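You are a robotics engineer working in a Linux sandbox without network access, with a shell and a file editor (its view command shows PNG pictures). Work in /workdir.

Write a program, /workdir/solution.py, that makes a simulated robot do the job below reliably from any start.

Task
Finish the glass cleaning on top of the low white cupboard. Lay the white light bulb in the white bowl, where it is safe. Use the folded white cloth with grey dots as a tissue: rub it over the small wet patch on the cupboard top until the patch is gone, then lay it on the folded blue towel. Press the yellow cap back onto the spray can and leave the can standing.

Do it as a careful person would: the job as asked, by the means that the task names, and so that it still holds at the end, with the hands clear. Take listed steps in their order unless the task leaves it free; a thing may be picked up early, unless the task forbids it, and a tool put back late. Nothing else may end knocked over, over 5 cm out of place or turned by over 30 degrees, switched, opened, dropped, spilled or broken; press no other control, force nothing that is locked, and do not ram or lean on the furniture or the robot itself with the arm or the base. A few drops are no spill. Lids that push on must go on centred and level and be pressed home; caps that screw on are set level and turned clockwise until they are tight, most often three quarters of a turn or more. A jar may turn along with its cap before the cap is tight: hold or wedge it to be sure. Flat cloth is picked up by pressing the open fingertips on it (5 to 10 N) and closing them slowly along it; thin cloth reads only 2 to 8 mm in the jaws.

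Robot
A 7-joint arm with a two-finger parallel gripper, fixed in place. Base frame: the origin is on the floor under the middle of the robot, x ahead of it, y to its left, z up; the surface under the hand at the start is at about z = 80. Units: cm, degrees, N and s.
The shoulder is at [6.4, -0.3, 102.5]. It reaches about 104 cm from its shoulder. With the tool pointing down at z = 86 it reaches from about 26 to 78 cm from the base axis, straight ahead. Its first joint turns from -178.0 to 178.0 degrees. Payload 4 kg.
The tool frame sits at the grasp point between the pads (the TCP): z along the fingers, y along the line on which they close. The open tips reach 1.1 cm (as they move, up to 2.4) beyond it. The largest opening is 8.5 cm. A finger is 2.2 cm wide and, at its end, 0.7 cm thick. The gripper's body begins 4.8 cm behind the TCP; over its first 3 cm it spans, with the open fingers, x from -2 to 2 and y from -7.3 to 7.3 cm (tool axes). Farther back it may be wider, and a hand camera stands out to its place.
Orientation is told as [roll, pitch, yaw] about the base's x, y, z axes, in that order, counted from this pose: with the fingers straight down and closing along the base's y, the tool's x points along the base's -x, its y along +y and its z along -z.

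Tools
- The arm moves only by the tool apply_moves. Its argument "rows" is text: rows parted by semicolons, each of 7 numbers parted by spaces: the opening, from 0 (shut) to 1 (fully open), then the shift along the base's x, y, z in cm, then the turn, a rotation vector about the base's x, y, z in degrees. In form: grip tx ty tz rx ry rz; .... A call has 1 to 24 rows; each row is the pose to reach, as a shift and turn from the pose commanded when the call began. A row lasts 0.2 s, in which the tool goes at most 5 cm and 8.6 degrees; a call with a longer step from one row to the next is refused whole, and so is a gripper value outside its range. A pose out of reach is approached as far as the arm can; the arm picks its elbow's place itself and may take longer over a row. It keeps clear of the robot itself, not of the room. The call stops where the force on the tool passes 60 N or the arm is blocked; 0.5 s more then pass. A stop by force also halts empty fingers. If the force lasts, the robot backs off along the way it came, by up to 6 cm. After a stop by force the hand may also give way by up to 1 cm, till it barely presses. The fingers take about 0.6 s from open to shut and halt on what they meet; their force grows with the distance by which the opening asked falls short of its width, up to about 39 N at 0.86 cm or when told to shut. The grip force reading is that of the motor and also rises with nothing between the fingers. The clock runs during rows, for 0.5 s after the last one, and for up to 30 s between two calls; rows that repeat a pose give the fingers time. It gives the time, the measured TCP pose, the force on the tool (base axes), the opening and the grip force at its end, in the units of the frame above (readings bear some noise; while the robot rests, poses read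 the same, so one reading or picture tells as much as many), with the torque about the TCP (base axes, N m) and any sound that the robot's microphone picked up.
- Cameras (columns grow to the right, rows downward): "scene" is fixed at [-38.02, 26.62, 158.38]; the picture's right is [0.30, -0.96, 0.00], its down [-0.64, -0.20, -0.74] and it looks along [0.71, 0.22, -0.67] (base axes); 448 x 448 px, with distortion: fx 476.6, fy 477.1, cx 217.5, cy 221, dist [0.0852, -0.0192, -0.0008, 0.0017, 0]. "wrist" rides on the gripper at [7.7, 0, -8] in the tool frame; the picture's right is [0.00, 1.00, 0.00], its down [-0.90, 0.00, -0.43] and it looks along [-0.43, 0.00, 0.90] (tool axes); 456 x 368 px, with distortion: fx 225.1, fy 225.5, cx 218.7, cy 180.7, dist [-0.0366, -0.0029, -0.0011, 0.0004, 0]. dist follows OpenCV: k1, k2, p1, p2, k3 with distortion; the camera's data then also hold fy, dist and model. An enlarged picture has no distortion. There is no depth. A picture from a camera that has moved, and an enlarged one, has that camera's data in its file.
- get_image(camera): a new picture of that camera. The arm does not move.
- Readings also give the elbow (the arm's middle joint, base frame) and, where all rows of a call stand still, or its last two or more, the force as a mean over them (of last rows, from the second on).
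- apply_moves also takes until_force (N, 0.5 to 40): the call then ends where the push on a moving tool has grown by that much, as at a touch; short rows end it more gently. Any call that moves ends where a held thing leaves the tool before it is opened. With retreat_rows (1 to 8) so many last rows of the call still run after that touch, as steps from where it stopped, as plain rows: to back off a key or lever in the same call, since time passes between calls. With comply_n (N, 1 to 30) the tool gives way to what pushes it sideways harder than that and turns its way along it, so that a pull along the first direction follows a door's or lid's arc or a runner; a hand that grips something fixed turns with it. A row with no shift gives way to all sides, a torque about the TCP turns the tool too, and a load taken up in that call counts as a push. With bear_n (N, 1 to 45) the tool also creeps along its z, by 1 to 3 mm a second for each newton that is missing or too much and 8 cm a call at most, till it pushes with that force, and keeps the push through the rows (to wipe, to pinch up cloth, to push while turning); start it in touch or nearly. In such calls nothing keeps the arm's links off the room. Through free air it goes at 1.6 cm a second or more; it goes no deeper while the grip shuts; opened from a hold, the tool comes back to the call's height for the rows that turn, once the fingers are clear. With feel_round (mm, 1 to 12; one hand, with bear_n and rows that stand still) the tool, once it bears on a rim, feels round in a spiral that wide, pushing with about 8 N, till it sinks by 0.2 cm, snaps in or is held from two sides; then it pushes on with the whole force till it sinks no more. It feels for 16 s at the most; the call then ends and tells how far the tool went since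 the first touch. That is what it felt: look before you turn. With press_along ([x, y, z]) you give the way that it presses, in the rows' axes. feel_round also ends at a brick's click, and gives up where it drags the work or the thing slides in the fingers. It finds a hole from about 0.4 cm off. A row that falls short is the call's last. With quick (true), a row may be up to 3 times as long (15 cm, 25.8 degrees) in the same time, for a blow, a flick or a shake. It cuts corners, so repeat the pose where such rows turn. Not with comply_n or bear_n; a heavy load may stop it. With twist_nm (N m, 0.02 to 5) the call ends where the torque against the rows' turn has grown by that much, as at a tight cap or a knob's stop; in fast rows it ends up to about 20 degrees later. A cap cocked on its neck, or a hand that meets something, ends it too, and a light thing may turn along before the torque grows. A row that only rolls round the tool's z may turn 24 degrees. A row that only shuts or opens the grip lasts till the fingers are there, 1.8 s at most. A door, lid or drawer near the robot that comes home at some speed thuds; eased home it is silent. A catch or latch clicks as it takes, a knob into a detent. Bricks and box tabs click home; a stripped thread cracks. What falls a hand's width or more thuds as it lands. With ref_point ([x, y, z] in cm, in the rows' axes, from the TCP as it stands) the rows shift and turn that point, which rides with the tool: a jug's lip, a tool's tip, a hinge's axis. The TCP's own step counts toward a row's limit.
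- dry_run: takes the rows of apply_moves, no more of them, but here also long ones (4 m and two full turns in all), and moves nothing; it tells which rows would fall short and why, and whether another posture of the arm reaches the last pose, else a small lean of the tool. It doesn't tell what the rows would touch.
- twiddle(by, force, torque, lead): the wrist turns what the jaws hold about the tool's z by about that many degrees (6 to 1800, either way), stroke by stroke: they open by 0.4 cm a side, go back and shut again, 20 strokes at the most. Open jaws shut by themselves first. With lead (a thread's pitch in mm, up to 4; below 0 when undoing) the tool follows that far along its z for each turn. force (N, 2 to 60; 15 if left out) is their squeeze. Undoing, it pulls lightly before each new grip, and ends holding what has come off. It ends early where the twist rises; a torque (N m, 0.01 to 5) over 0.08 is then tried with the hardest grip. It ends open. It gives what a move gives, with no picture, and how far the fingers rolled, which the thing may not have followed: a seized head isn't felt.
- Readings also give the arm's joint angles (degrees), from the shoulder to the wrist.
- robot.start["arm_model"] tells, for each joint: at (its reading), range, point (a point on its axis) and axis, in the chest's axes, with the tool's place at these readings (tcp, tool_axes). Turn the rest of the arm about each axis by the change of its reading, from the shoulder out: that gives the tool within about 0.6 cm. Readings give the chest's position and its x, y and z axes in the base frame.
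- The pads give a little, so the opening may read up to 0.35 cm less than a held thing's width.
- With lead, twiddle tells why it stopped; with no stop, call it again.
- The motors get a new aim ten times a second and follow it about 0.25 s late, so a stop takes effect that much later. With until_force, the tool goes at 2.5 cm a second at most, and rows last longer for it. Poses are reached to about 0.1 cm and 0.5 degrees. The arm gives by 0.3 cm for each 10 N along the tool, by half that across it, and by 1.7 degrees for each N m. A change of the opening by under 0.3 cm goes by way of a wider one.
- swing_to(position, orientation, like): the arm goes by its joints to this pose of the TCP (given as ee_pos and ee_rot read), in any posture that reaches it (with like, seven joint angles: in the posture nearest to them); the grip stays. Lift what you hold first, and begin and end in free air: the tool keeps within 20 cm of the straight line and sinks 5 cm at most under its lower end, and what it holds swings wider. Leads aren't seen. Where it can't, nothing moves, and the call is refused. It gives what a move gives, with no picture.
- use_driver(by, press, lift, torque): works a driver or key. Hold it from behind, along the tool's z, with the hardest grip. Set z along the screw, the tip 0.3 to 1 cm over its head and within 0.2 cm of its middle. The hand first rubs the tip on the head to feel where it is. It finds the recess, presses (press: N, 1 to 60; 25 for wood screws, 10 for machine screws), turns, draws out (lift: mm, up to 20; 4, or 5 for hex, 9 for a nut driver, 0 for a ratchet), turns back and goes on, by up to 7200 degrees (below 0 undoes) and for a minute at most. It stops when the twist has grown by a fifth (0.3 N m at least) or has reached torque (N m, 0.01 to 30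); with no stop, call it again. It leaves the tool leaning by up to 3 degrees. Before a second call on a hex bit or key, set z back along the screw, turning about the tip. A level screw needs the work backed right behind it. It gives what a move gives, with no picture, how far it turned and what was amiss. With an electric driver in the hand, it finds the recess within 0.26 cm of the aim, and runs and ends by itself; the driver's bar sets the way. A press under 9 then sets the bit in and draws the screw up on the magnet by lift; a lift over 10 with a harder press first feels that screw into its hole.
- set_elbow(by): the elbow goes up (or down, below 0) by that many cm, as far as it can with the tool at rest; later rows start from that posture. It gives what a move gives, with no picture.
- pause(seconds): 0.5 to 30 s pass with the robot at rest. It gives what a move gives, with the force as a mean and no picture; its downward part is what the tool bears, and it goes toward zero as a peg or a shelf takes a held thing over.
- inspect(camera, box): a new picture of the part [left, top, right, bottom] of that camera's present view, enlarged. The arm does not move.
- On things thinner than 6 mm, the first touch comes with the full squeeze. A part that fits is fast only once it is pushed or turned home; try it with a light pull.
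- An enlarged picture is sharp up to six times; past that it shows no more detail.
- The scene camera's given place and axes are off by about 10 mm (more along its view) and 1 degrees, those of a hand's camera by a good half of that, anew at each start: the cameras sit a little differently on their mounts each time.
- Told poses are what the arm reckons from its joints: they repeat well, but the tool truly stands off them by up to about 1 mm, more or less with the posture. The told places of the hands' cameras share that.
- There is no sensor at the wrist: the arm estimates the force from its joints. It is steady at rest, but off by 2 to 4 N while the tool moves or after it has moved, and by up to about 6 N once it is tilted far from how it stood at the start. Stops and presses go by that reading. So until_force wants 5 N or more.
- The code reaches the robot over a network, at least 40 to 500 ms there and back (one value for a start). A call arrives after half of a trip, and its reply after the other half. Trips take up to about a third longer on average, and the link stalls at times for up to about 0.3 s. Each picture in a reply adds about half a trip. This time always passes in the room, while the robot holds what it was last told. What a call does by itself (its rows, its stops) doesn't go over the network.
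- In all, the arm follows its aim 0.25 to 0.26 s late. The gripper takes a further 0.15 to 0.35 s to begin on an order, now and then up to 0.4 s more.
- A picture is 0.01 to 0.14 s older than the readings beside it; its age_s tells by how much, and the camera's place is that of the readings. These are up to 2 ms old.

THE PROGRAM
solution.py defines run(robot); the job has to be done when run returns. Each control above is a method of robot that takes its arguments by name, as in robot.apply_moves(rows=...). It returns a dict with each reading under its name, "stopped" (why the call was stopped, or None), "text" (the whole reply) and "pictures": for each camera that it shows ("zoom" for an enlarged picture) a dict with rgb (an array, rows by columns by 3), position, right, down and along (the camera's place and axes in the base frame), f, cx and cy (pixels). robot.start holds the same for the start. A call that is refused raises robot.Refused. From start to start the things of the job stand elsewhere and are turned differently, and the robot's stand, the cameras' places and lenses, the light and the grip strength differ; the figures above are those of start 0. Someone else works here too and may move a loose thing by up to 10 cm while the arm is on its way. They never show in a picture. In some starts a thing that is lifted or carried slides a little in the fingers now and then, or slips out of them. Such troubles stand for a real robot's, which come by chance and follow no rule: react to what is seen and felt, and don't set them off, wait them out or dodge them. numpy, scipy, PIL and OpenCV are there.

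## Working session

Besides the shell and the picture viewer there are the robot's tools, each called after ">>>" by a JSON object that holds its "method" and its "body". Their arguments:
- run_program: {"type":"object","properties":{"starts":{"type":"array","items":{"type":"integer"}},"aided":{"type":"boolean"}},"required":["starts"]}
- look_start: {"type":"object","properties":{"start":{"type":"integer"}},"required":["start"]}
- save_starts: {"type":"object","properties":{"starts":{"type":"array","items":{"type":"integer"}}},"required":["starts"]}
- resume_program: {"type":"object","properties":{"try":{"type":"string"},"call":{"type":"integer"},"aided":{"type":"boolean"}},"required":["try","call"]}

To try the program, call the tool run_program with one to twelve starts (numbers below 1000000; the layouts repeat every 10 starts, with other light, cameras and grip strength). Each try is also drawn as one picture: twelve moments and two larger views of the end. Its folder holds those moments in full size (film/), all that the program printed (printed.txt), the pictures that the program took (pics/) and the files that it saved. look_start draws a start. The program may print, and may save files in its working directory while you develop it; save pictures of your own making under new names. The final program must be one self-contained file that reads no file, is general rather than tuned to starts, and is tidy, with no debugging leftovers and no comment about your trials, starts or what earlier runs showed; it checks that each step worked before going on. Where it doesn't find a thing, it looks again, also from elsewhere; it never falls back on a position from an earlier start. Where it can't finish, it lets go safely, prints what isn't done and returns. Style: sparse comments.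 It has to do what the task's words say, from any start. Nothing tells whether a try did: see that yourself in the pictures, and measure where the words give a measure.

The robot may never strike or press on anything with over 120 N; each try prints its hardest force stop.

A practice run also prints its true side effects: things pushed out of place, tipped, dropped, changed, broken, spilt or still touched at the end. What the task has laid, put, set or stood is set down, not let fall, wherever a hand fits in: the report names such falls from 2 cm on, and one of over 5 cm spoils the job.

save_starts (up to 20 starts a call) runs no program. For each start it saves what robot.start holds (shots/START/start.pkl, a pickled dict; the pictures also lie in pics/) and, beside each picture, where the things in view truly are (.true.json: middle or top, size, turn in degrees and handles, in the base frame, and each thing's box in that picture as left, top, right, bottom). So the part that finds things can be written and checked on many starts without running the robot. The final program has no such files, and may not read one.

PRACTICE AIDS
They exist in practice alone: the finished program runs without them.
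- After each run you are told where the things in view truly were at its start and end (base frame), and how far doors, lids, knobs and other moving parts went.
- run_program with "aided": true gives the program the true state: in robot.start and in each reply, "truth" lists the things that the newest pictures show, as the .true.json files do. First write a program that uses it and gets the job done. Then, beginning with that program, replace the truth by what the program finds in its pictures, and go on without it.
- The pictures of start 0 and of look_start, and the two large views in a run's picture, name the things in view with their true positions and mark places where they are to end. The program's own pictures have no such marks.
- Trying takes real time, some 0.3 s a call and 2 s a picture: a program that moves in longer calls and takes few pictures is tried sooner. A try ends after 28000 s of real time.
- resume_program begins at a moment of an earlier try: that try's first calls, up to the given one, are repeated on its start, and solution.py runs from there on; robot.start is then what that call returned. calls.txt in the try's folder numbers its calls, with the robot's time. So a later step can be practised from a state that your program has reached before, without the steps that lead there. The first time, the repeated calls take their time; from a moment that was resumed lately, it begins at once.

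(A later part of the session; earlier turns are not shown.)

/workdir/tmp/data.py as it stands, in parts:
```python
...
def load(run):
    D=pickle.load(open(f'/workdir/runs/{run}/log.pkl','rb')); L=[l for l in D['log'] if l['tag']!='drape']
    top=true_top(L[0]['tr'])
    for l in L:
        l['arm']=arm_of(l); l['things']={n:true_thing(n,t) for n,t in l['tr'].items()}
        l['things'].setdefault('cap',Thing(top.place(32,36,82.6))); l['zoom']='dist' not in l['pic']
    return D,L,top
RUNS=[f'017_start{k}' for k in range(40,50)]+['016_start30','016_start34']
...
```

```bash
cd /workdir && cat dev/p2a_view.py dev/p2b_mount.py dev/p3_plan.py
```

```text
class View:
    """A picture of the wrist camera as two channels: its lightness, and how warm its colour is."""

    def __init__(self, picture, arm, load=None):
        self.picture, self.tool, self.width, self.load = picture, arm.pose, arm.width, load
        rgb = cv2.GaussianBlur(picture["rgb"].astype(np.float32), (0, 0), 0.7)
        rgb /= np.median(rgb[rgb[..., 2] >= np.median(rgb[..., 2])], 0) + 1e-3
        self.raw = {"light": rgb.mean(2), "warm": rgb[..., 0] - rgb[..., 2]}
        self.channels = self.raw
        self.remount(np.zeros(6))

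    def remount(self, mount):
        """Corrects the camera's place by a shift and a turn about the TCP, both in the tool frame."""
        at, rot = self.tool
        twist = Rotation.from_rotvec(rot @ mount[3:], degrees=True).as_matrix()
        self.at = at + twist @ (self.picture["position"] - at) + rot @ mount[:3]
        self.axes = np.array([self.picture[side] for side in ("right", "down", "along")]) @ twist.T

    def mask_hand(self):
        solids = [grid(*box).T * [1, side, 1] for box in finger_boxes(self.width) for side in (1, -1)]
        mask = np.zeros(self.raw["light"].shape, np.uint8)
        for solid in solids + ([] if self.load is None else [self.load]):
            corners = self.pixels(self.tool[0] + solid @ self.tool[1].T).astype(np.int32)
            cv2.fillConvexPoly(mask, cv2.convexHull(corners), 1)
        hidden = cv2.dilate(mask, np.ones((9, 9))) > 0
        self.channels = {name: np.where(hidden, np.float32("nan"), image) for name, image in self.raw.items()}

    def pixels(self, p):
        picture = self.picture
        x, y, z = np.moveaxis(((p - self.at) @ self.axes.T).astype(np.float32), -1, 0)
        x, y = (np.clip(part / np.maximum(z, 0.1), -1.8, 1.8) for part in (x, y))
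        k1, k2, p1, p2, k3 = map(float, picture.get("dist", np.zeros(5)))
        r2 = x * x + y * y
        scale = 1 + r2 * (k1 + r2 * (k2 + r2 * k3)) + 2 * p1 * y + 2 * p2 * x
        return np.stack([picture["cx"] + picture["f"] * (x * scale + p2 * r2),
                         picture["cy"] + picture.get("fy", picture["f"]) * (y * scale + p1 * r2)], -1)

    def sample(self, channel, p):
        """The channel where these points show; NaN where they are out of sight."""
        px = self.pixels(p).astype(np.float32)
        values = cv2.remap(self.channels[channel], px.reshape(-1, px.shape[-2], 2), None, cv2.INTER_LINEAR,
                           borderValue=np.nan)
        return values.reshape(px.shape[:-1])

    def edge(self, channel, points, offsets, contrast):
        """From -1 to 1: how clearly the channel falls across the points, along their offsets."""
        return np.tanh((self.sample(channel, points - offsets) - self.sample(channel, points + offsets)) / contrast)


def agreement(evidence, share=0.7):
    """The mean of what is in sight, lessened where that is under the given share."""
    return np.nansum(evidence, -1) / np.maximum(np.isfinite(evidence).sum(-1), share * evidence.shape[-1])


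def climb(score, guess, spread, reaches, count=100):
    """Raises score(trials, reach) by drawing trials round the best ones, looking ever closer at the edges."""
    rng = np.random.default_rng(0)
    mean, shape = np.array(guess, float), np.diag(np.square(spread))
    for reach in reaches:
        trials = rng.multivariate_normal(mean, shape, count)
        trials[0] = mean
        best = trials[np.argsort(-score(trials, reach))[:count // 8]]
        shape = 0.3 * shape + 0.7 * (best - mean).T @ (best - mean) / len(best)
        mean = best.mean(0)
    return mean, score(mean[None], reaches[-1])[0]


def find_mount(views):
    """How the camera sits on the hand, from the outline of the open fingers, which is the same in all views."""
    view = copy.copy(views[0])
    view.channels = {"light": np.max([other.raw["light"] for other in views], 0)}
    view.remount(np.zeros(6))
    points = np.concatenate([np.linspace(a, b, count) for a, b, _, count in FINGER_EDGES])
    normals = np.concatenate([[normal] * count for _, _, normal, count in FINGER_EDGES])
    points, normals = (np.concatenate([half, half * [1, -1, 1]]) for half in (points, normals))
    at, rot = view.tool

    def score(mounts, reach):
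        seen = (points - mounts[:, None, :3]) @ Rotation.from_rotvec(mounts[:, 3:], degrees=True).as_matrix()
        evidence = -view.edge("light", at + seen @ rot.T, reach * normals @ rot.T, 0.7)
        return agreement(evidence, 1.0) - 0.0015 * (mounts[:, 3:] ** 2).sum(1)

    trials = grid(*[np.arange(-2.0, 2.1, 0.25)] * 3, [0], [0], [0]).T
    guess = trials[np.argmax(score(trials, 0.2))]
    mount, quality = climb(score, guess, [0.2] * 3 + [0.6] * 3, [0.2] * 3 + [0.12] * 4 + [0.08] * 14, 400)
    return mount, quality


class Top:
    """The cupboard top: u runs from the front edge to the wall, v from the right end to the left."""

    def __init__(self, corner, angle):
        self.corner, self.angle = flat(corner), angle
        self.axes = np.array([heading(angle), heading(angle + 90.0), UP])

    def place(self, u, v, z=TOP_Z):
        return self.corner + np.stack(np.broadcast_arrays(u, v, z), -1) @ self.axes

    def local(self, p):
        return (p - self.corner) @ self.axes.T

    def margin(self, p):
        u, v = self.local(p)[..., 0], self.local(p)[..., 1]
        return np.minimum(np.minimum(u, TOP_DEPTH - u), np.minimum(v, TOP_LENGTH - v))


def outside(*excess):
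    """Signed distance from a box or a cylinder, given how far a point exceeds each of its bounds."""
    excess = np.stack(excess)
    return np.sqrt((np.maximum(excess, 0) ** 2).sum(0)) + np.minimum(excess.max(0), 0)


def distance_to(name, thing, p):
    d = p - thing.at
    r, z = norm(d[..., :2]), p[..., 2] - TOP_Z
    if name == "can":
        return outside(r - CAN_RADIUS, z - CAN_HEIGHT)
    if name == "cap":
        along = d @ thing.axis
        return outside(norm(d - along[..., None] * thing.axis) - CAP_RADIUS, np.abs(along) - CAP_HEIGHT / 2)
    if name == "bulb":
        along = np.clip(d @ thing.axis, -6.3, 0.0)
        return norm(d - along[..., None] * thing.axis) - np.interp(along, [-6.3, -4.0, 0.0], [1.4, 1.6, GLOBE])
    if name == "bowl":
        fine = np.linspace(0, len(BOWL) - 1, 21)
        wall = np.stack([np.interp(fine, np.arange(len(BOWL)), column) for column in BOWL.T], -1)
        gap = outside(r - BOWL_RADIUS, z - BOWL_HEIGHT)
        hollow = (r < BOWL[-1, 1]) & (z < 16) & (z > np.interp(r, BOWL[:, 1], BOWL[:, 0]))
        gap[hollow] = np.hypot(z[hollow, None] - wall[:, 0], r[hollow, None] - wall[:, 1]).min(-1)
        return gap
    half, height = (TOWEL_HALF, TOWEL_HEIGHT) if name == "towel" else ((CLOTH_HALF, CLOTH_HALF), CLOTH_THICK)
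    across = np.cross(UP, thing.axis)
    return outside(np.abs(d @ thing.axis) - half[0], np.abs(d @ across) - half[1], z - height)


class World:
    """Where things were last seen, and how near a pose of the hand comes to them."""

    def __init__(self, start):
        model = start["arm_model"]
        joints = np.array(model["point"]) + start["chest position"]
        self.shoulder = joints[1]
        self.upper_arm, self.forearm = norm(joints[3] - joints[1]), norm(joints[5] - joints[3])
        self.hand = norm(np.array(model["tcp"]) - model["point"][5])
        self.top = None
        self.things = {}
        self.rng = np.random.default_rng(0)

    def outward(self, p):
        return bearing(p - self.shoulder)

    def gaps(self, at, rot, shape, skip=()):
        """The least distance from each obstacle, for each of several poses."""
        p = at[:, None] + shape @ np.swapaxes(rot, 1, 2)
        gaps = {"robot": outside(norm((p - self.shoulder)[..., :2]) - 10.0, p[..., 2] - 110.0)}
        if self.top is None:
            gaps["top"] = p[..., 2] - TOP_Z - CAN_HEIGHT
        else:
            u, v, z = np.moveaxis(self.top.local(p), -1, 0)
            middle = np.abs(v - TOP_LENGTH / 2)
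            gaps["top"] = outside(-u, middle - TOP_LENGTH / 2, z - TOP_Z)
            gaps["handles"] = outside(-u - 4.5, middle - 8.0, z - TOP_Z + 5.0)
            gaps["wall"] = np.minimum(TOP_DEPTH + 0.8 - u, TOP_LENGTH + 16.0 - v)
            gaps["rack"] = outside(-u, v + 2.0, z - TOP_Z - 4.0)
            for name, thing in self.things.items():
                if name not in skip and name != "patch":
                    gaps[name] = distance_to(name, thing, p)
        return {name: gap.min(1) for name, gap in gaps.items() if name not in skip}

    def clearance(self, at, rot, shape, skip=()):
        return np.min(list(self.gaps(at, rot, shape, skip).values()), 0)

    def spare(self, at, rot):
        """Room left, roughly in cm, in the arm's reach, in its wrist joints and from the mast, with the elbow up."""
        fingers = rot[..., 2]
        wrist = at - self.hand * fingers
        length, along = norm(wrist - self.shoulder), unit(wrist - self.shoulder)
        lift = unit(UP - along * along[..., 2:])
        cosine = np.clip((self.forearm ** 2 + length ** 2 - self.upper_arm ** 2) / (2 * self.forearm * length), -1, 1)
        forearm = along * cosine[..., None] - lift * np.sqrt(1 - cosine ** 2)[..., None]
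        elbow, hinge = wrist - self.forearm * forearm, unit(np.cross(fingers, forearm))
        twist, bend, roll = angle(hinge, np.cross(along, lift)), angle(forearm, fingers), angle(hinge, rot[..., 1])
        links = np.array([a + part * (b - a) for a, b in ((self.shoulder, elbow), (elbow, wrist), (wrist, at))
                          for part in (0.25, 0.5, 0.75, 1.0)])
        head = np.maximum(np.abs(links - MAST_HEAD) - [0.0, 4.5, 0.0], 0)
        return np.min([self.upper_arm + self.forearm - 1.0 - length, length - 26.5,
                       norm(flat(wrist - self.shoulder)) - 15.0,
                       norm(flat(links - MAST)).min(0) - 9.5, norm(head).min(0) - 13.5,
                       (112.0 - bend) / 4, (bend - 10.0) / 4, (150.0 - roll) / 4, (150.0 - twist) / 4], 0)

    def route(self, start, goal, shape, skip, keep_low, room):
        """A short clear way from one pose to another, by a search over scattered way points; None if none is found."""
        ends = np.array([start[0], goal[0]]), np.array([start[1], goal[1]])
        end_gaps = self.gaps(*ends, shape, skip)
        least_spare = min(0.5, self.spare(*ends).min() - 0.3)

        def clear(at, rot):
            slack = 0.15 * norm(at[:, None] - ends[0]) - 0.15
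            gaps = self.gaps(at, rot, shape, skip)
            fine = [gaps[name] >= np.minimum(room, (end_gaps[name] + slack).min(1)) for name in gaps]
            return np.all(fine, 0) & (self.spare(at, rot) >= least_spare)

        def passable(a, b):
            at, rot = trace([a, b], 2.0, 7.0)
            return all(clear(at[k::3], rot[k::3]).all() for k in range(min(3, len(at))))

        if passable(start, goal):
            return [start, goal]
        rng = self.rng
        part = rng.uniform(-0.4, 1.4, 700).clip(0, 1)
        at, rot = between(start, goal, part)
        at += rng.uniform([-1, -1, -0.1], [1, 1, 1], at.shape) * rng.choice([5.0, 10.0, 17.0, 28.0], (len(at), 1))
        keep = np.flatnonzero(clear(at, rot))[:200]
        poses = [start, goal, *zip(at[keep], rot[keep])]
        at = np.array([pose[0] for pose in poses])
        cost = norm(at[:, None] - at) + 0.5 * keep_low * np.abs(at[:, None, 2] - at[:, 2]) + 2.0
        queue, reached = [(0.0, 0.0, [0])], set()
        for _ in range(900):
            while queue and queue[0][2][-1] in reached:
                heapq.heappop(queue)
            if not queue:
                break
            _, spent, path = heapq.heappop(queue)
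            last = path[-1]
            if last and not passable(poses[path[-2]], poses[last]):
                continue
            if last == 1:
                return [poses[k] for k in path]
            reached.add(last)
            for k, total in enumerate(spent + cost[last]):
                detour = 0.02 * cost[last, k] ** 2 * (k != 1)
                heapq.heappush(queue, (total + detour + 1.5 * cost[k, 1] * (k != 1), total, path + [k]))
        return None


class Arm:
    def __init__(self, robot):
        self.robot = robot
        self.opening = 1.0
        self.heard = ""
        self.take(robot.start)

    def take(self, reply):
        self.reply = reply
        self.at = np.array(reply["ee_pos"], float)
        self.rot = Rotation.from_euler("xyz", reply["ee_rot"], degrees=True).as_matrix() @ TOOL_DOWN
        self.width = reply["gripper_width"]
        self.force = np.array(reply["wrist_force"], float)
        self.heard += str(reply.get("heard") or "")
        return reply["stopped"]

    @property
    def pose(self):
        return self.at, self.rot

    def send(self, at, rot, openings=None, **options):
        """Passes through the given poses; returns why the robot stopped, if it did."""
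        openings = np.full(len(at), self.opening) if openings is None else openings
        origin = self.pose
        for first in range(0, len(at), 24):
            part = slice(first, first + 24)
            turns = Rotation.from_matrix(rot[part] @ origin[1].T).as_rotvec(degrees=True)
            rows = np.column_stack([openings[part], at[part] - origin[0], turns])
            text = "; ".join(" ".join(f"{value:.3f}" for value in row) for row in rows)
            self.opening = float(rows[-1, 0])
            stopped = self.take(self.robot.apply_moves(rows=text, **options))
            if stopped:
                return stopped
            origin = at[part][-1], rot[part][-1]
        return None

    def follow(self, way, step=3.0, degrees=7.0, **options):
        at, rot = trace(way, step, degrees)
        return self.send(np.concatenate([at, at[-1:]]), np.concatenate([rot, rot[-1:]]), **options)

    def reaches(self, at, rot, within=1.0):
        return norm(self.at - at) < within and angle_between(self.rot, rot) < 4.0

    def swing(self, at, rot, like):
        orientation = Rotation.from_matrix(rot @ TOOL_DOWN.T).as_euler("xyz", degrees=True)
        return self.take(self.robot.swing_to(position=at.tolist(), orientation=orientation.tolist(), like=like))

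    def wound_up(self):
        _, _, swivel, _, twist, bend, roll = self.reply["joint angles"]
        return bend < 0 or max(abs(swivel), abs(twist), abs(roll)) > 120

    def raise_elbow(self):
        return self.take(self.robot.set_elbow(by=30.0))

    def line(self, at, rot=None, step=2.0, **options):
        return self.follow([self.pose, (at, self.rot if rot is None else rot)], step, **options)

    def hold(self, rows, openings=None, **options):
        return self.send(np.array([self.at] * rows), np.array([self.rot] * rows), openings, **options)

    def grip(self, width, rows=1):
        openings = np.linspace(self.opening, np.clip(width / OPEN, 0, 1), rows + 1)[1:]
        return self.hold(rows + 1, np.append(openings, openings[-1]))
```

```bash
cd /workdir && cat dev/p4_job.py
```

```text
class Job:
    def __init__(self, robot):
        self.robot = robot
        self.arm = Arm(robot)
        self.world = World(robot.start)
        self.things = self.world.things

    # Moving and looking

    def travel(self, at, rot, load=None, skip=(), step=4.0, keep_low=0.0):
        arm = self.arm
        shape = hand_points(max(arm.width, arm.opening * OPEN) if load is None else arm.width)
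        if load is not None:
            shape = np.concatenate([shape, load])
        for _ in range(3):
            ways = (self.world.route(arm.pose, (at, rot), shape, skip, keep_low, room) for room in (2.5, 1.8, 1.0))
            way = next(filter(None, ways), None)
            stopped = way and arm.follow(way, step)
            if arm.reaches(at, rot):
                return
            if stopped and (load is not None or "left the tool" not in stopped):
                raise Failure(stopped)
            if load is None:
                self.look_out(self.world.outward(at))
            else:
                arm.raise_elbow()
        raise Failure("the arm does not get there")

    def swing(self, at, rot, wrist):
        """Goes by the joints, high above the things, into the elbow-up posture with about these wrist angles."""
        self.withdraw(max(HIGH - self.arm.at[2], 0.0) * UP)
        toward = float(self.world.outward(at - self.world.hand * rot[:, 2]))
        self.arm.swing(at, rot, [toward, 10.0, 0.0, 100.0, *wrist])

    def look_out(self, toward):
        """Unwinds the arm, with the wrist camera looking down from high up."""
        rot = leaning(toward, 26.0)
        camera = at_height(self.world.shoulder + 51.0 * heading(toward), TOP_Z + 47.0)
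        self.swing(camera - rot @ CAMERA_AT, rot, WRIST_DOWN)

    def choose(self, cost, at, rot, shape, room, skip=(), moves=(((0.0, 0.0, 0.0), 0.0),)):
        """The cheapest of the poses that is within reach and clear after each move (shift, turn about the vertical)."""
        shifts, turns = np.array([move[0] for move in moves]), turn(UP, np.array([move[1] for move in moves]))
        at, rot = at[:, None] + shifts, turns @ rot[:, None]
        fine = self.world.spare(at, rot).min(1) > 0.6
        for k in np.flatnonzero(fine)[np.argsort(cost[fine], kind="stable")]:
            if self.world.clearance(at[k], rot[k], shape, skip).min() >= room:
                return k
        raise Failure("found no pose that is clear and within reach")

    def pose_above(self, target, height, side=0.0):
        """Has the wrist camera over a point, with the point well clear of the fingers in its picture."""
        back, tilt, swing, extra = grid([4, 8, 12, 17, 23, 30], [20, 28, 36, 44, 52], [0, -20, 20, -40, 40], [0, 4, 9])
        toward = self.world.outward(target) + swing + side
        rot = leaning(toward, tilt)
        at = target + (height + extra)[:, None] * UP - back[:, None] * heading(toward) - rot @ CAMERA_AT
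        above_centre = np.degrees(np.arctan2(back, height + extra)) - (tilt - 25.6)
        cost = back + extra + 0.15 * np.abs(swing) + 0.5 * np.abs(above_centre - 10.0)
        k = self.choose(cost, at, rot, hand_points(OPEN), 3.0)
        return at[k], rot[k]

    def go_above(self, target, height, side=0.0):
        if self.arm.wound_up():
            self.look_out(self.world.outward(target))
        self.travel(*self.pose_above(target, height, side))

    def find(self, name, height=26.0):
        """Looks at a thing from above where it was last seen, then from elsewhere."""
        for side in (0.0, -35.0, 35.0):
            if name in self.things:
                self.go_above(self.things[name].at, height, side)
                if self.look(name):
                    return self.things[name]
            self.survey()
        raise Failure(f"cannot find the {name}")

    def survey(self):
        spots = self.world.top.place(20.0, np.array([24.0, 58.0]))
        for spot in sorted(spots, key=lambda spot: norm(spot - self.arm.at)):
            self.go_above(spot, 42.0)
            self.look()

    def begin(self):
        self.find_top()
        self.survey()

    def approach(self, name, plan, tolerance):
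        """Goes to the stand-off pose of a plan until the thing is seen from there where the plan had it."""
        for _ in range(5):
            before = self.things[name]
            at, rot, back, width = plan()
            if abs(self.arm.width - width) > 0.3:
                self.arm.grip(width)
            self.travel(at + back, rot)
            if not self.look(name):
                self.find(name)
            elif norm(self.things[name].at - before.at) < tolerance and self.things[name].axis @ before.axis > 0.98:
                return at + self.things[name].at - before.at, rot, back, width
        raise Failure(f"the {name} is not where it was seen")

    def close_in(self, at, rot):
        for _ in range(2):
            self.arm.line(at, rot, 0.5, until_force=8.0)
            if self.arm.reaches(at, rot, 0.4):
                return
        if not self.arm.reaches(at, rot, 0.8):
            raise Failure("the hand met something")

    def withdraw(self, shift):
        """A short straight move of the empty hand, which letting go of a thing may interrupt."""
        goal = self.arm.at + shift, self.arm.rot
        for _ in range(3):
            if "left the tool" not in (self.arm.line(*goal) or ""):
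                return

    # The bulb

    def plan_bulb_grip(self):
        bulb, world = self.things["bulb"], self.world
        swing, tilt, spin = grid([0, -15, 15, -30, 30, -50, 50, -75, 75], np.arange(0, 61, 5), np.arange(-120, 121, 10))
        rot = leaning(world.outward(bulb.at) + swing, tilt, spin)
        skew = np.degrees(np.arcsin(np.abs(rot[:, :, 1] @ bulb.axis)))
        keep = (skew < 24.0) & (world.spare(bulb.at, rot) > 0.8)
        rot, cost = rot[keep], (0.02 * skew + 0.0005 * tilt ** 2 + 0.003 * np.abs(spin))[keep]
        best = None
        for short, width in ((0.2, OPEN), (0.6, OPEN), (0.2, 7.4), (0.6, 7.4)):
            at = bulb.at - short * rot[:, :, 2]
            gaps = world.gaps(at, rot, np.concatenate([hand_points(width), hand_points(2 * GLOBE)]), ("bulb",))
            under = gaps.pop("top")
            room = np.min(list(gaps.values()), 0)
            score = np.minimum(room, 2.0) + 1.5 * np.minimum(under, 0.7) - cost - 0.5 * short - 0.4 * (OPEN - width)
            score[(room < 0.4) | (under < 0.15)] = -np.inf
            for k in np.argsort(-score)[:25]:
                if np.isinf(score[k]) or best and score[k] <= best[0]:
                    break
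                back = -10.0 * rot[k, :, 2]
                way = at[k] + np.array([0.3, 0.6, 1.0])[:, None] * back
                clear = world.clearance(way, rot[[k] * 3], hand_points(width), ("bulb",))
                if (clear > [0.5, 1.0, 1.5]).all() and world.spare(way, rot[k]).min() > 0.6:
                    best = score[k], (at[k], rot[k], back, width)
        if best is None:
            raise Failure("found no way to grip the bulb")
        return best[1]

    def plan_bulb_rest(self, centre, axis):
        """A pose that rests the held bulb in the bowl; its centre and axis are given in the tool frame."""
        bowl, world = self.things["bowl"], self.world
        swing, tilt, spin = grid(np.arange(-90, 91, 15), np.arange(0, 49, 8), np.arange(-120, 121, 15))
        rot = leaning(world.outward(bowl.at) + swing, tilt, spin)
        slope = np.degrees(np.arcsin((rot @ axis)[:, 2]))
        keep = np.abs(slope - 5.0) < max(16.0, np.abs(slope - 5.0).min() + 5.0)
        rot, tilt, slope = rot[keep], tilt[keep], slope[keep]
        at = bowl.at + 1.7 * unit(flat(rot @ axis)) - rot @ centre
        body = at[:, None] + revolved(centre, axis, BULB, 12) @ np.swapaxes(rot, 1, 2) - bowl.at
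        at[:, 2] += (np.interp(norm(body[..., :2]), BOWL[:, 1], BOWL[:, 0]) - body[..., 2]).max(1)
        room = world.clearance(at, rot, hand_points(7.2), ("bulb",))
        turning = np.array([angle_between(r, self.arm.rot) for r in rot])
        cost = 0.02 * np.abs(slope - 5.0) + 0.004 * turning - np.minimum(room, 1.6)
        k = self.choose(cost, at, rot, hand_points(7.2), 0.3, ("bulb",), lifts(0, 5, 10))
        return at[k], rot[k]

    def bulb_in_bowl(self):
        return norm(flat(self.things["bulb"].at - self.things["bowl"].at)) < 6.0

    def stow_bulb(self):
        arm = self.arm
        self.find("bulb", 22.0)
        if self.bulb_in_bowl():
            return
        at, rot, back, _ = self.approach("bulb", self.plan_bulb_grip, 0.6)
        bulb = self.things["bulb"]
        arm.follow([arm.pose, (at + 0.4 * back, rot)], 2.0)
        self.close_in(at, rot)
        arm.grip(2 * GLOBE - 0.9, 3)
        if not 5.0 < arm.width < 6.2:
            raise Failure("missed the bulb")
        centre = (bulb.at - arm.at) @ arm.rot * [1, 0, 1]
        axis = bulb.axis @ arm.rot
        load = revolved(centre, axis, BULB)
        arm.line(arm.at + 1.5 * UP + 0.1 * back, step=0.7)
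        for _ in range(4):
            bowl = self.things["bowl"]
            at, rot = self.plan_bulb_rest(centre, axis)
            self.travel(at + 9.0 * UP, rot, load, ("bulb",), 2.5, 1.0)
            self.look("bowl")
            if norm(self.things["bowl"].at - bowl.at) < 1.0:
                break
        at = at + self.things["bowl"].at - bowl.at
        arm.line(at + 2.0 * UP, rot)
        arm.line(at - 0.5 * UP, rot, 0.3, until_force=5.0)
        arm.grip(7.2, 2)
        self.things["bulb"] = Thing(arm.at + arm.rot @ centre, arm.rot @ axis)
        arm.line(arm.at + 9.0 * UP)
        arm.grip(OPEN)
        self.find("bulb", 22.0)
        if not self.bulb_in_bowl():
            raise Failure("the bulb is not in the bowl")

    # The cloth

    def cloth_room(self, centres, yaws):
        """How far the cloth, lying at each of these places, stays from the other things."""
        outline = square(CLOTH_HALF, 6) + 1.0 * UP
        return self.world.clearance(at_height(centres, TOP_Z), turn(UP, yaws), outline, ("cloth", "top", "handles"))

    def press_cloth(self, spot, strokes, step, spin=0.0):
        """Bears on the cloth with both fingertips in line with the first stroke, and makes the strokes."""
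        arm, width = self.arm, 5.6
        side, tilt, flip = grid([-90, 90, -60, 60, -120, 120], [0, 12, 24, 36], [0, 180])
        rot = leaning(bearing(strokes[0]) + side - spin / 2, tilt, flip)
        lift = finger_reach(width) * np.cos(np.radians(tilt)) + 1.1 * np.sin(np.radians(tilt))
        at = at_height(spot, TOP_Z + CLOTH_THICK) + lift[:, None] * UP
        cost = tilt + np.abs(np.abs(side) - 90) + 0.05 * np.array([angle_between(r, arm.rot) for r in rot])
        moves = [(4.0 * UP, 0.0), (0.0 * UP, 0.0)] + [(stroke, spin) for stroke in strokes]
        k = self.choose(cost, at, rot, hand_points(width), 1.2, ("cloth",), moves)
        at, rot = at[k], rot[k]
        arm.opening = width / OPEN
        self.travel(at + 3.0 * UP, rot)
        arm.line(at + 0.4 * UP, rot, 1.0)
        pressing = dict(bear_n=9.0, press_along=[0, 0, -1])
        arm.hold(6, **pressing)
        path, rots = trace([(arm.at + shift, turn(UP, by) @ rot) for shift, by in moves[1:]], step, 4.0)
        done = 0
        for _ in range(len(path) // 24 + 4):
            part = slice(done, done + 24)
            stopped = arm.send(at_height(path[part], arm.at[2]), rots[part], **pressing)
            if stopped and "left the tool" not in stopped:
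                break
            done += int(re.search(r"row (\d+)", stopped + " row 24")[1]) if stopped else 24
            if done >= len(path):
                break
        self.withdraw(4.0 * UP)
        arm.opening = 1.0

    def drag_cloth(self, goal, yaw=None):
        """One drag toward a place, round what is in the way. The cloth lags behind the fingers."""
        cloth, top = self.things["cloth"], self.world.top
        now = bearing(cloth.axis)
        spin = 0.0 if yaw is None else askew(yaw - now)
        start, end = (cloth.at, turn(UP, now)), (at_height(goal, cloth.at[2]), turn(UP, now + spin))
        best = None
        for via in [None, *top.place(*grid(np.arange(6.0, 31.0, 3.0), np.arange(38.0, 73.0, 4.0)), cloth.at[2])]:
            way = [start, end] if via is None else [start, (via, start[1]), end]
            at, rot = trace(way, 2.0, 10.0)
            cost = norm(np.diff([pose[0] for pose in way], axis=0)).sum() + 3.0 * len(way)
            cost += 10.0 * np.maximum(1.2 - self.cloth_room(at, bearing(rot[:, :, 0])), 0).sum()
            if (best is None or cost < best[0]) and (via is None or norm(via - cloth.at) > 4.0):
                best = cost, way
        target, spin = best[1][1][0], spin * (len(best[1]) == 2)
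        length, along = min(norm(target - cloth.at), 18.0), unit(target - cloth.at)
        stroke = 1.2 * length + 0.3
        behind = min(max(0.1 * stroke, stroke + 5.0 - self.distance_to_edge(cloth.at, along)), 3.5)
        self.press_cloth(cloth.at - behind * along, [stroke * along], 0.5, 1.3 * spin)
        self.things["cloth"] = Thing(cloth.at + length * along, heading(now + spin))

    def distance_to_edge(self, start, along):
        steps = np.arange(0.0, 100.0, 0.25)
        return steps[np.argmax(self.world.top.margin(start + steps[:, None] * along) < 0)]

    def slide_cloth(self, goal, tolerance):
        for _ in range(6):
            cloth = self.find("cloth", 28.0)
            if norm(flat(goal - cloth.at)) < tolerance:
                return cloth
            self.drag_cloth(goal)
        raise Failure("the cloth does not follow")

    def rub(self, patch):
        """Rubs the cloth to and fro over the patch, where and how it has the most room."""
        top, yaw = self.world.top, bearing(self.things["cloth"].axis)
        u, v, way = grid(np.arange(-4, 5), np.arange(-4, 5), top.angle + np.array([90, 60, 120, 30, 150, 0]))
        centres, along = patch.at + np.outer(u, top.axes[0]) + np.outer(v, top.axes[1]), 4.0 * heading(way)
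        room = np.min([self.cloth_room(centres + side * along, np.full(len(u), yaw)) for side in (-1, 1)], 0)
        room = np.min([room, top.margin(centres + along) - 4.0, top.margin(centres - along) - 4.0], 0)
        k = np.argmin(np.hypot(u, v) - 3.0 * np.minimum(room, 2.5))
        cloth = self.slide_cloth(centres[k], 2.0)
        self.press_cloth((cloth.at + patch.at) / 2, [along[k], -along[k]] * 4 + [0.0 * UP], 0.9)

    def wipe(self):
        top = self.world.top
        patch = self.find("patch", 28.0)
        for _ in range(4):
            self.rub(patch)
            aside = top.place(*grid(np.arange(7.0, 30.0, 2.0), np.arange(20.0, 72.0, 2.0)))
            aside = aside[norm(flat(aside - patch.at)) > 17.0]
            room = self.cloth_room(aside, np.full(len(aside), bearing(self.things["cloth"].axis)))
            cost = norm(aside - patch.at) + 0.5 * norm(aside - self.edge_spot()[0]) - 5.0 * np.minimum(room, 2.5)
            self.slide_cloth(aside[np.argmin(cost)], 3.5)
            self.go_above(patch.at, 28.0)
            if not self.look("patch"):
                return
        raise Failure("the patch does not go away")

    def edge_spot(self):
        """Where and how the cloth has a corner standing out over the front edge."""
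        top = self.world.top
        return top.place(4.2, 67.0), top.angle + 65.0

    def plan_cloth_grip(self, cloth):
        """A nearly level grip along the front edge on the corner that stands out; None if there is none."""
        top, world = self.world.top, self.world
        centre = top.local(cloth.at)
        u, v, swing, tilt = grid(np.arange(-3.6, -1.9, 0.4), centre[1] + np.arange(-9.0, 3.0, 0.75),
                                 [75, 82, 89], [64, 70, 76])
        at, rot = top.place(u, v, TOP_Z + 1.3), leaning(top.angle + swing, tilt, 90.0)
        pad = at[:, None] + grid([-1.1, 1.1], [0.0], [-0.6, 2.2]).T @ np.swapaxes(rot, 1, 2) - cloth.at
        inside = CLOTH_HALF - np.abs(pad @ np.array([cloth.axis, np.cross(UP, cloth.axis)]).T).max((1, 2))
        sweep = np.concatenate([hand_points(CLOTH_GAP), hand_points(2.0)])
        palm = sweep[sweep[:, 2] < -4.0]
        fine = (inside > 0.3) & (world.gaps(at, rot, palm)["cloth"] > 0.5)
        at, rot, cost = at[fine], rot[fine], (-np.minimum(inside, 1.6) - 0.02 * tilt)[fine]
        cost -= 1.5 * np.minimum(world.gaps(at, rot, sweep)["top"], 1.0) + 0.2 * np.minimum(world.spare(at, rot), 3.0)
        inward = top.axes[0]
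        moves = [(10.0 * UP - 5.0 * inward, 24.0), (-7.5 * inward, 15.0), (0.0 * UP, 0.0)]
        try:
            k = self.choose(cost, at, rot, sweep, 0.6, ("cloth",), moves)
        except Failure:
            return None
        return [(at[k] + shift, turn(UP, by) @ rot[k]) for shift, by in moves]

    def take_cloth(self):
        arm, top = self.arm, self.world.top
        for _ in range(8):
            cloth = self.find("cloth", 28.0)
            grip = self.plan_cloth_grip(cloth) if top.margin(cloth.at) < 8.0 else None
            if grip:
                break
            self.drag_cloth(*self.edge_spot())
        else:
            raise Failure("the cloth does not come to the edge")
        arm.opening = CLOTH_GAP / OPEN
        self.swing(at_height(grip[0][0], HIGH), grip[0][1], WRIST_LEVEL)
        arm.follow([arm.pose, *grip[:2]])
        self.close_in(*grip[2])
        arm.grip(0.0, 3)
        if not 1.2 < arm.width < 4.5:
            raise Failure("missed the cloth")
        return flat(cloth.at - arm.at)

    def plan_drape(self, gripped, spread):
        """The last pose of laying the cloth on the towel, and the way in which the cloth lies from the hand."""
        towel = self.things["towel"]
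        swing = np.arange(-90.0, 91.0, 10.0)
        rot, ahead = turn(UP, swing) @ gripped, turn(UP, swing) @ spread
        at = at_height(towel.at, TOP_Z + TOWEL_HEIGHT + 3.5) - ahead
        cost = -np.abs(unit(ahead) @ towel.axis) - 0.1 * np.minimum(self.world.spare(at, rot), 4.0)
        k = self.choose(cost, at, rot, hand_points(3.6), 1.0, ("cloth", "towel"), lifts(0, DRAPE))
        return at[k], rot[k], unit(ahead[k])

    def lay_cloth(self):
        arm, top = self.arm, self.world.top
        self.find("towel", 32.0)
        spread = self.take_cloth()
        gripped, inward = arm.rot, unit(spread)
        hanging = grid([-2, 4, 10], [-9, -4, 0, 4, 9], [0, -7, -CLOTH_HANG]).T
        load = hanging @ np.array([inward, np.cross(UP, inward), UP]) @ gripped
        arm.follow([arm.pose, (arm.at + 5.0 * UP + 1.0 * inward, gripped),
                    (arm.at + (CLOTH_HANG + 2.0) * UP + 7.0 * top.axes[0], gripped)], 1.5)
        at, rot, ahead = self.plan_drape(gripped, spread)
        self.travel(at + DRAPE * UP + 7.0 * ahead, rot, load, ("cloth",), 2.5, 1.0)
        self.look("towel")
        arm.follow([arm.pose, (at + 8.0 * UP + 6.5 * ahead, rot), (at + 1.0 * UP, rot)], 1.0)
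        self.look("drape")
        arm.line(at - 1.5 * UP, rot, 0.3, until_force=5.0)
        arm.line(arm.at + 0.8 * UP)
        arm.grip(3.6)
        self.look("drape")
        self.withdraw(-7.0 * unit(ahead + flat(rot[:, 2])) + 1.0 * UP)
        self.things["cloth"] = Thing(at_height(self.things["towel"].at, TOP_Z + TOWEL_HEIGHT), ahead)
        self.withdraw(6.0 * UP)
        arm.opening = 1.0
        self.find("cloth", 28.0)

    # The cap

    def plan_cap_grip(self):
        cap, can, world = self.things["cap"], self.things["can"], self.world
        shape = hand_points(OPEN)
        for tilt in (30.0, 36.0, 24.0, 42.0):
            swing, spin = grid([0, -15, 15, -30, 30, -50, 50, -70, 70], [0])
            try:
                self.plan_cap_seat(leaning(0.0, tilt), np.zeros(3))
                rot = leaning(world.outward(cap.at) + swing, tilt)
                at = np.array([cap.at + 0.3 * UP] * len(rot))
                cost = 0.01 * np.abs(swing) - np.minimum(world.clearance(at, rot, shape, ("cap", "top")), 2.5)
                k = self.choose(cost, at, rot, shape, 0.5, ("cap",), lifts(0, 4, 10))
                return at[k], rot[k], 6.0 * UP - 5.0 * rot[k, :, 2], OPEN
            except Failure:
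                continue
        raise Failure("found no way to grip the cap")

    def plan_cap_seat(self, gripped, centre):
        """The pose that has the cap on the can, for a cap at this place in the tool, level as it was gripped."""
        can = self.things["can"]
        swing = np.array([0.0, -15, 15, -30, 30, -50, 50])
        rot = turn(UP, self.world.outward(can.at) + swing - bearing(gripped[:, 0])) @ gripped
        at = at_height(can.at, TOP_Z + CAN_SEAT + CAP_HEIGHT / 2) - rot @ centre
        k = self.choose(np.abs(swing), at, rot, hand_points(OPEN), 1.0, ("cap", "can"), lifts(0, 5))
        return at[k], rot[k]

    def fit_cap(self):
        arm = self.arm
        self.find("cap", 22.0)
        at, rot, back, _ = self.approach("cap", self.plan_cap_grip, 0.6)
        cap = self.things["cap"]
        arm.line(at + 0.3 * back, rot)
        self.close_in(at, rot)
        arm.grip(2 * CAP_RADIUS - 1.1, 2)
        if not 5.2 < arm.width < 6.0:
            raise Failure("missed the cap")
        gripped, centre = arm.rot, (cap.at - arm.at) @ arm.rot * [1, 0, 1]
        load = revolved(centre, gripped[2], [(-2.6, CAP_RADIUS), (2.6, CAP_RADIUS)])
        self.look("cap")
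        arm.line(arm.at + 2.0 * UP, step=1.0)
        for _ in range(4):
            can = self.things["can"]
            at, rot = self.plan_cap_seat(gripped, centre)
            self.travel(at + 5.0 * UP - 7.0 * unit(flat(rot[:, 0])), rot, load, ("cap",), 2.5)
            self.look("can")
            if norm(self.things["can"].at - can.at) < 1.5:
                break
        at, rot = self.plan_cap_seat(gripped, centre)
        arm.line(at + 4.5 * UP, rot)
        arm.line(at + 2.5 * UP, rot, 1.0)
        arm.heard = ""
        arm.line(at - 1.0 * UP, rot, 0.3, until_force=6.0)
        arm.line(arm.at - 2.5 * UP, step=0.15, until_force=15.0)
        snapped = "snap" in arm.heard
        arm.line(arm.at + 0.8 * UP)
        arm.grip(OPEN)
        self.things["cap"] = Thing(arm.at + arm.rot @ centre, UP)
        arm.line(arm.at + 4.0 * UP - 6.0 * arm.rot[:, 2])
        self.look("cap")
        if not snapped:
            raise Failure("the cap did not snap on")
```

```bash
cd /workdir && cat dev/aided.py dev/aided_job.py tmp/data.py
```

```text
import pickle, time, traceback
class Thing:
    def __init__(self, at, axis=UP):
        self.at, self.axis = np.array(at, float), np.array(axis, float)
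NAMES = {'light bulb':'bulb','serving bowl':'bowl','folded cleaning cloth':'cloth','folded hand towel':'towel','furniture polish can':'can','lid':'cap'}
class Spy:
    def __init__(s, robot):
        s.r=robot; s.start=robot.start; s.Refused=robot.Refused; s.log=[]; s.calls=[]; s.tr={}; s.last=robot.start; s.tag=''; s.n=0; s.note(robot.start)
    def note(s, r):
        for t in r.get('truth') or []:
            if t['name'] in NAMES:
                n=NAMES[t['name']]; o=s.tr.get(n)
                if o and norm(np.array(o['centre'])-t['centre'])>0.6 and norm(np.array(o['centre'])-s.last['ee_pos'])>13 and norm(np.array(t['centre'])-s.last['ee_pos'])>13:
                    print('  MOVED',n,o['centre'],o['yaw'],'->',t['centre'],t['yaw'],t['tilt'],'call',s.n,'hand',s.last['ee_pos'])
                s.tr[n]=t
    def __getattr__(s, name):
        def call(**kw):
            r=getattr(s.r,name)(**kw); s.n+=1
            if 'ee_pos' in r: s.last=r
            s.note(r)
            s.calls.append(dict(n=s.n,name=name,kw=kw,r={k:v for k,v in r.items() if k!='pictures'},tr=dict(s.tr)))
            if r.get('heard') or (r['stopped'] and 'as much as was asked' not in r['stopped'] and not('left the tool' in r['stopped'] and r['gripper_width']>5.5 and r['grip_force']<6)) or any('out of reach' in k for k in r): print('  call',s.n,r.get('heard'),(r['stopped'] or '')[:60],r.get('ee_pos'),[v for k,v in r.items() if 'out of reach' in k] or '')
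            for pic in r['pictures'].values():
                s.log.append(dict(tag=s.tag,pic=pic,n=s.n,pos=np.array(s.last['ee_pos']),ee_rot=s.last['ee_rot'],w=s.last['gripper_width'],tr=dict(s.tr),truth=r.get('truth')))
            return r
        return call
    def save(s):
        pickle.dump(dict(start=s.start,log=s.log,calls=s.calls),open('log.pkl','wb'))
def true_thing(n,t):
    c=np.array(t['centre'])
    if n=='bulb':
        h=heading(t['yaw']); return Thing(c+2.15*h, h*np.cos(np.radians(14))+UP*np.sin(np.radians(14)))
    if n=='cap': return Thing(c)
    if n in('can','bowl'): return Thing(at_height(c,80))
    return Thing(at_height(c,80 if n=='towel' else c[2]-1),heading(t['yaw']))
def true_top(tr):
    A=tr['towel']['yaw']+180; b=np.array(tr['bowl']['centre'])
    return Top(b-32.3*heading(A)-15*heading(A+90),A)
class Aided(Job):
    rubs=0
    def find_top(self):
        top=true_top(self.robot.tr)
        pic=self.robot.start['pictures']['scene']; aim=pic['position']+pic['along']*(80-pic['position'][2])/pic['along'][2]
        self.look_out(self.world.outward(aim))
        self.robot.tag='first'; self.robot.get_image(camera='wrist')
        self.world.top=top
        self.things['patch']=Thing(top.place(14.5,66))
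    def rub(self,patch):
        self.rubs+=1; Job.rub(self,patch)
    def look(self,name=None):
        r=self.robot; r.tag=name or 'survey'
        if name=='drape':
            r.inspect(camera='scene',box=boxat(r.start['pictures']['scene'],self.things['towel'].at+6*UP,110)); return True
        pic=r.get_image(camera='wrist')['pictures']['wrist']
        for n,t in r.tr.items(): self.things[n]=true_thing(n,t)
        if 'cap' not in self.things: self.things['cap']=Thing(self.world.top.place(32,36,82.6))
        if name in('bulb','cap','can'):
            th=self.things[name]; c=th.at-2.2*th.axis*(name=='bulb')+15*UP*(name=='can')
            z=(c-pic['position'])@pic['along']
            r.tag=name+'_zoom'; r.inspect(camera='wrist',box=boxat(pic,c,min(150,pic['f']*8/z)))
        return not(name=='patch' and self.rubs)
def boxat(pic,c,hw):
    d=c-pic['position']; z=d@pic['along']; u=pic['cx']+pic['f']*(d@pic['right'])/z; v=pic['cy']+pic['f']*(d@pic['down'])/z
    h,w=pic['rgb'].shape[:2]; u=np.clip(u,hw,w-hw); v=np.clip(v,hw,h-hw)
    return [int(u-hw),int(v-hw),int(u+hw),int(v+hw)]
def run(robot):
    robot=Spy(robot); job=Aided(robot)
    try:
        job.begin()
        for step in STEPS:
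            try:
                getattr(job,step)(); print(step,'ok; call',robot.n,'t',robot.last['clock'])
            except Failure as e:
                print(step,'FAILED',e,'call',robot.n,job.arm.at,job.arm.width); traceback.print_exc(limit=-3)
                job.arm.grip(OPEN); job.arm.line(job.arm.at+6*UP-6*job.arm.rot[:,2])
        top=job.world.top
        print({n:(top.local(np.array(t['centre'])).round(1).tolist(),t['tilt']) for n,t in robot.tr.items()})
    finally:
        robot.save()
STEPS=['stow_bulb','wipe','lay_cloth','fit_cap']
import pickle,sys,glob,time,os,json
from types import SimpleNamespace as NS
sys.path.insert(0,'/workdir/tmp'); from mont import mont
for f in PARTS: exec(open(f'/workdir/dev/{f}.py').read())
np.set_printoptions(linewidth=200,suppress=True,precision=2)
_s=open('/workdir/dev/aided.py').read(); exec(_s[_s.index('def true_thing'):])
if 'Thing' not in globals(): exec(_s[_s.index('class Thing'):_s.index('NAMES')])
def arm_of(l): return NS(pose=(np.array(l['pos']),Rotation.from_euler('xyz',l['ee_rot'],degrees=True).as_matrix()@TOOL_DOWN),width=l['w'])
def load(run):
    D=pickle.load(open(f'/workdir/runs/{run}/log.pkl','rb')); L=[l for l in D['log'] if l['tag']!='drape']
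    top=true_top(L[0]['tr'])
    for l in L:
        l['arm']=arm_of(l); l['things']={n:true_thing(n,t) for n,t in l['tr'].items()}
        l['things'].setdefault('cap',Thing(top.place(32,36,82.6))); l['zoom']='dist' not in l['pic']
    return D,L,top
RUNS=[f'017_start{k}' for k in range(40,50)]+['016_start30','016_start34']
def bgr(v,gain=1.3): return np.clip(v.picture['rgb'][:,:,::-1]*gain,0,255).astype(np.uint8).copy()
def dots(im,v,p,col=(0,0,255),S=1):
    for x,y in v.pixels(np.reshape(p,(-1,3))): cv2.circle(im,(int(round(((x+.5)*S-.5)*16)),int(round(((y+.5)*S-.5)*16))),14,col,-1,cv2.LINE_AA,4)
```

```bash
cd /workdir && cat tmp/ml.py tmp/mont.py tmp/c7.py; python3 - <<'E'
PARTS=['p1_base','p2a_view','p2b_mount','p3_plan']; exec(open('tmp/data.py').read())
for run in RUNS[:3]:
    D,L,top=load(run)
    print(run,[(i,l['tag']) for i,l in enumerate(D['log'])])
E
nproc; python3 tmp/ml.py tmp/a.png 4 017_start40:0,1,2,3,4,5,6,7,8,9,10,11
```

```text
import sys,pickle,numpy as np,cv2
sys.path.insert(0,'/workdir/tmp')
from mont import mont
# usage: ml.py out cols run:idx,idx ...
out=sys.argv[1]; cols=int(sys.argv[2]); ims=[]
for a in sys.argv[3:]:
    run,_,idx=a.partition(':')
    L=pickle.load(open(f'/workdir/runs/{run}/log.pkl','rb'))['log']
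    sel=range(len(L)) if not idx else [j for i in idx.split(',') for j in ([int(i)] if i.lstrip('-').isdigit() else [k for k,l in enumerate(L) if l['tag']==i])]
    for i in sel:
        im=np.ascontiguousarray(L[i]['pic']['rgb'][:,:,::-1])
        im=np.clip(im*1.35,0,255).astype(np.uint8)
        cv2.putText(im,f"{run.split('start')[-1]}:{i} {L[i]['tag']}",(5,16),0,0.5,(0,0,255),1)
        ims.append(im)
cv2.imwrite(out,mont(ims,cols))
import pickle, numpy as np, cv2,sys
def mont(ims,cols):
    h=max(i.shape[0] for i in ims); w=max(i.shape[1] for i in ims)
    rows=(len(ims)+cols-1)//cols
    M=np.zeros((rows*h,cols*w,3),np.uint8)
    for k,i in enumerate(ims):
        M[(k//cols)*h:(k//cols)*h+i.shape[0],(k%cols)*w:(k%cols)*w+i.shape[1]]=i
    return M
if __name__=='__main__':
  for cam in ['scene','wrist']:
    for a in (0,10):
        ims=[]
        for s in range(a,a+10):
            d=pickle.load(open(f'shots/{s}/start.pkl','rb'))
            im=np.ascontiguousarray(d['pictures'][cam]['rgb'][:,:,::-1])
            cv2.putText(im,str(s),(5,20),0,0.7,(0,0,255),2)
            ims.append(im)
        cv2.imwrite(f'tmp/m_{cam}_{a}.png',mont(ims,4))
PARTS=['p1_base','p2a_view','p2b_mount','p3_plan']; exec(open('tmp/data.py').read())
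mounts=pickle.load(open('tmp/mounts3.pkl','rb')); ims=[]; acc=[]
def rect(v,c,ax,half,ch='light',S=10):
    g=np.arange(-half,half,1/S)+.5/S; X,Y=np.meshgrid(g,-g); return v.sample(ch,c+X[...,None]*ax+Y[...,None]*np.cross(UP,ax))
def show(a,lo,hi,t=''):
    im=np.dstack([np.clip((np.nan_to_num(a)-lo)/(hi-lo)*255,0,255).astype(np.uint8)]*3); h=len(im)//2; cv2.drawMarker(im,(h,h),(0,0,255),0,12); cv2.putText(im,t,(3,14),0,.5,(0,0,255)); return im
for run in RUNS[:7]:
    D,L,top=load(run); V=[View(l['pic'],l['arm']) for l in L]
    for v in V: v.remount(mounts[run]); v.mask_hand()
    C=[i for i,l in enumerate(L) if l['tag']=='cloth']; P=[i for i,l in enumerate(L) if l['tag']=='patch']; T=[i for i,l in enumerate(L) if l['tag']=='towel']
    for i in (C[0],C[-2],C[-1]):
        c=L[i]['things']['cloth']; ims.append(show(rect(V[i],c.at+2*UP,c.axis,13),0.4,1.25,run[-2:]+' %.1f'%c.at[2]))
    a=rect(V[P[0]],top.place(14.5,66),top.axes[0],13); b=rect(V[P[0]],top.place(14.5,66),top.axes[0],13,'warm'); ims+=[show(a,0.4,1.25),show(b,-.2,.2)]
    print(run,'patch light',a[120:140,120:140].mean(),np.nanmedian(a),'warm',b[120:140,120:140].mean(),np.nanmedian(b),np.nanstd(b[:40,80:180]))
    ims.append(show(rect(V[P[-1]],top.place(14.5,66),top.axes[0],13,'warm'),-.2,.2))
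    t=L[T[0]]['things']['towel']; ims.append(show(rect(V[T[0]],t.at+4*UP,t.axis,16.25,'warm',8),-.7,.2))
cv2.imwrite('tmp/a.png',mont(ims,7))
017_start40 [(0, 'first'), (1, 'survey'), (2, 'survey'), (3, 'bulb'), (4, 'bulb_zoom'), (5, 'bulb'), (6, 'bulb_zoom'), (7, 'bowl'), (8, 'bulb'), (9, 'bulb_zoom'), (10, 'patch'), (11, 'cloth'), (12, 'cloth'), (13, 'cloth'), (14, 'cloth'), (15, 'cloth'), (16, 'cloth'), (17, 'patch'), (18, 'towel'), (19, 'cloth'), (20, 'cloth'), (21, 'towel'), (22, 'drape'), (23, 'drape'), (24, 'cloth'), (25, 'cap'), (26, 'cap_zoom'), (27, 'cap'), (28, 'cap_zoom'), (29, 'cap'), (30, 'cap_zoom'), (31, 'can'), (32, 'can_zoom'), (33, 'cap'), (34, 'cap_zoom')]
017_start41 [(0, 'first'), (1, 'survey'), (2, 'survey'), (3, 'bulb'), (4, 'bulb_zoom'), (5, 'bulb'), (6, 'bulb_zoom'), (7, 'bowl'), (8, 'bulb'), (9, 'bulb_zoom'), (10, 'patch'), (11, 'cloth'), (12, 'cloth'), (13, 'cloth'), (14, 'cloth'), (15, 'cloth'), (16, 'cloth'), (17, 'cloth'), (18, 'patch'), (19, 'towel'), (20, 'cloth'), (21, 'cloth'), (22, 'towel'), (23, 'drape'), (24, 'drape'), (25, 'cloth'), (26, 'cap'), (27, 'cap_zoom'), (28, 'cap'), (29, 'cap_zoom'), (30, 'cap'), (31, 'cap_zoom'), (32, 'can'), (33, 'can_zoom'), (34, 'cap'), (35, 'cap_zoom')]
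017_start42 [(0, 'first'), (1, 'survey'), (2, 'survey'), (3, 'bulb'), (4, 'bulb_zoom'), (5, 'bulb'), (6, 'bulb_zoom'), (7, 'bowl'), (8, 'bulb'), (9, 'bulb_zoom'), (10, 'patch'), (11, 'cloth'), (12, 'cloth'), (13, 'cloth'), (14, 'cloth'), (15, 'cloth'), (16, 'cloth'), (17, 'patch'), (18, 'towel'), (19, 'cloth'), (20, 'cloth'), (21, 'towel'), (22, 'drape'), (23, 'drape'), (24, 'cloth'), (25, 'cap'), (26, 'cap_zoom'), (27, 'cap'), (28, 'cap_zoom'), (29, 'cap'), (30, 'cap_zoom'), (31, 'can'), (32, 'can_zoom'), (33, 'cap'), (34, 'cap_zoom')]
2
```

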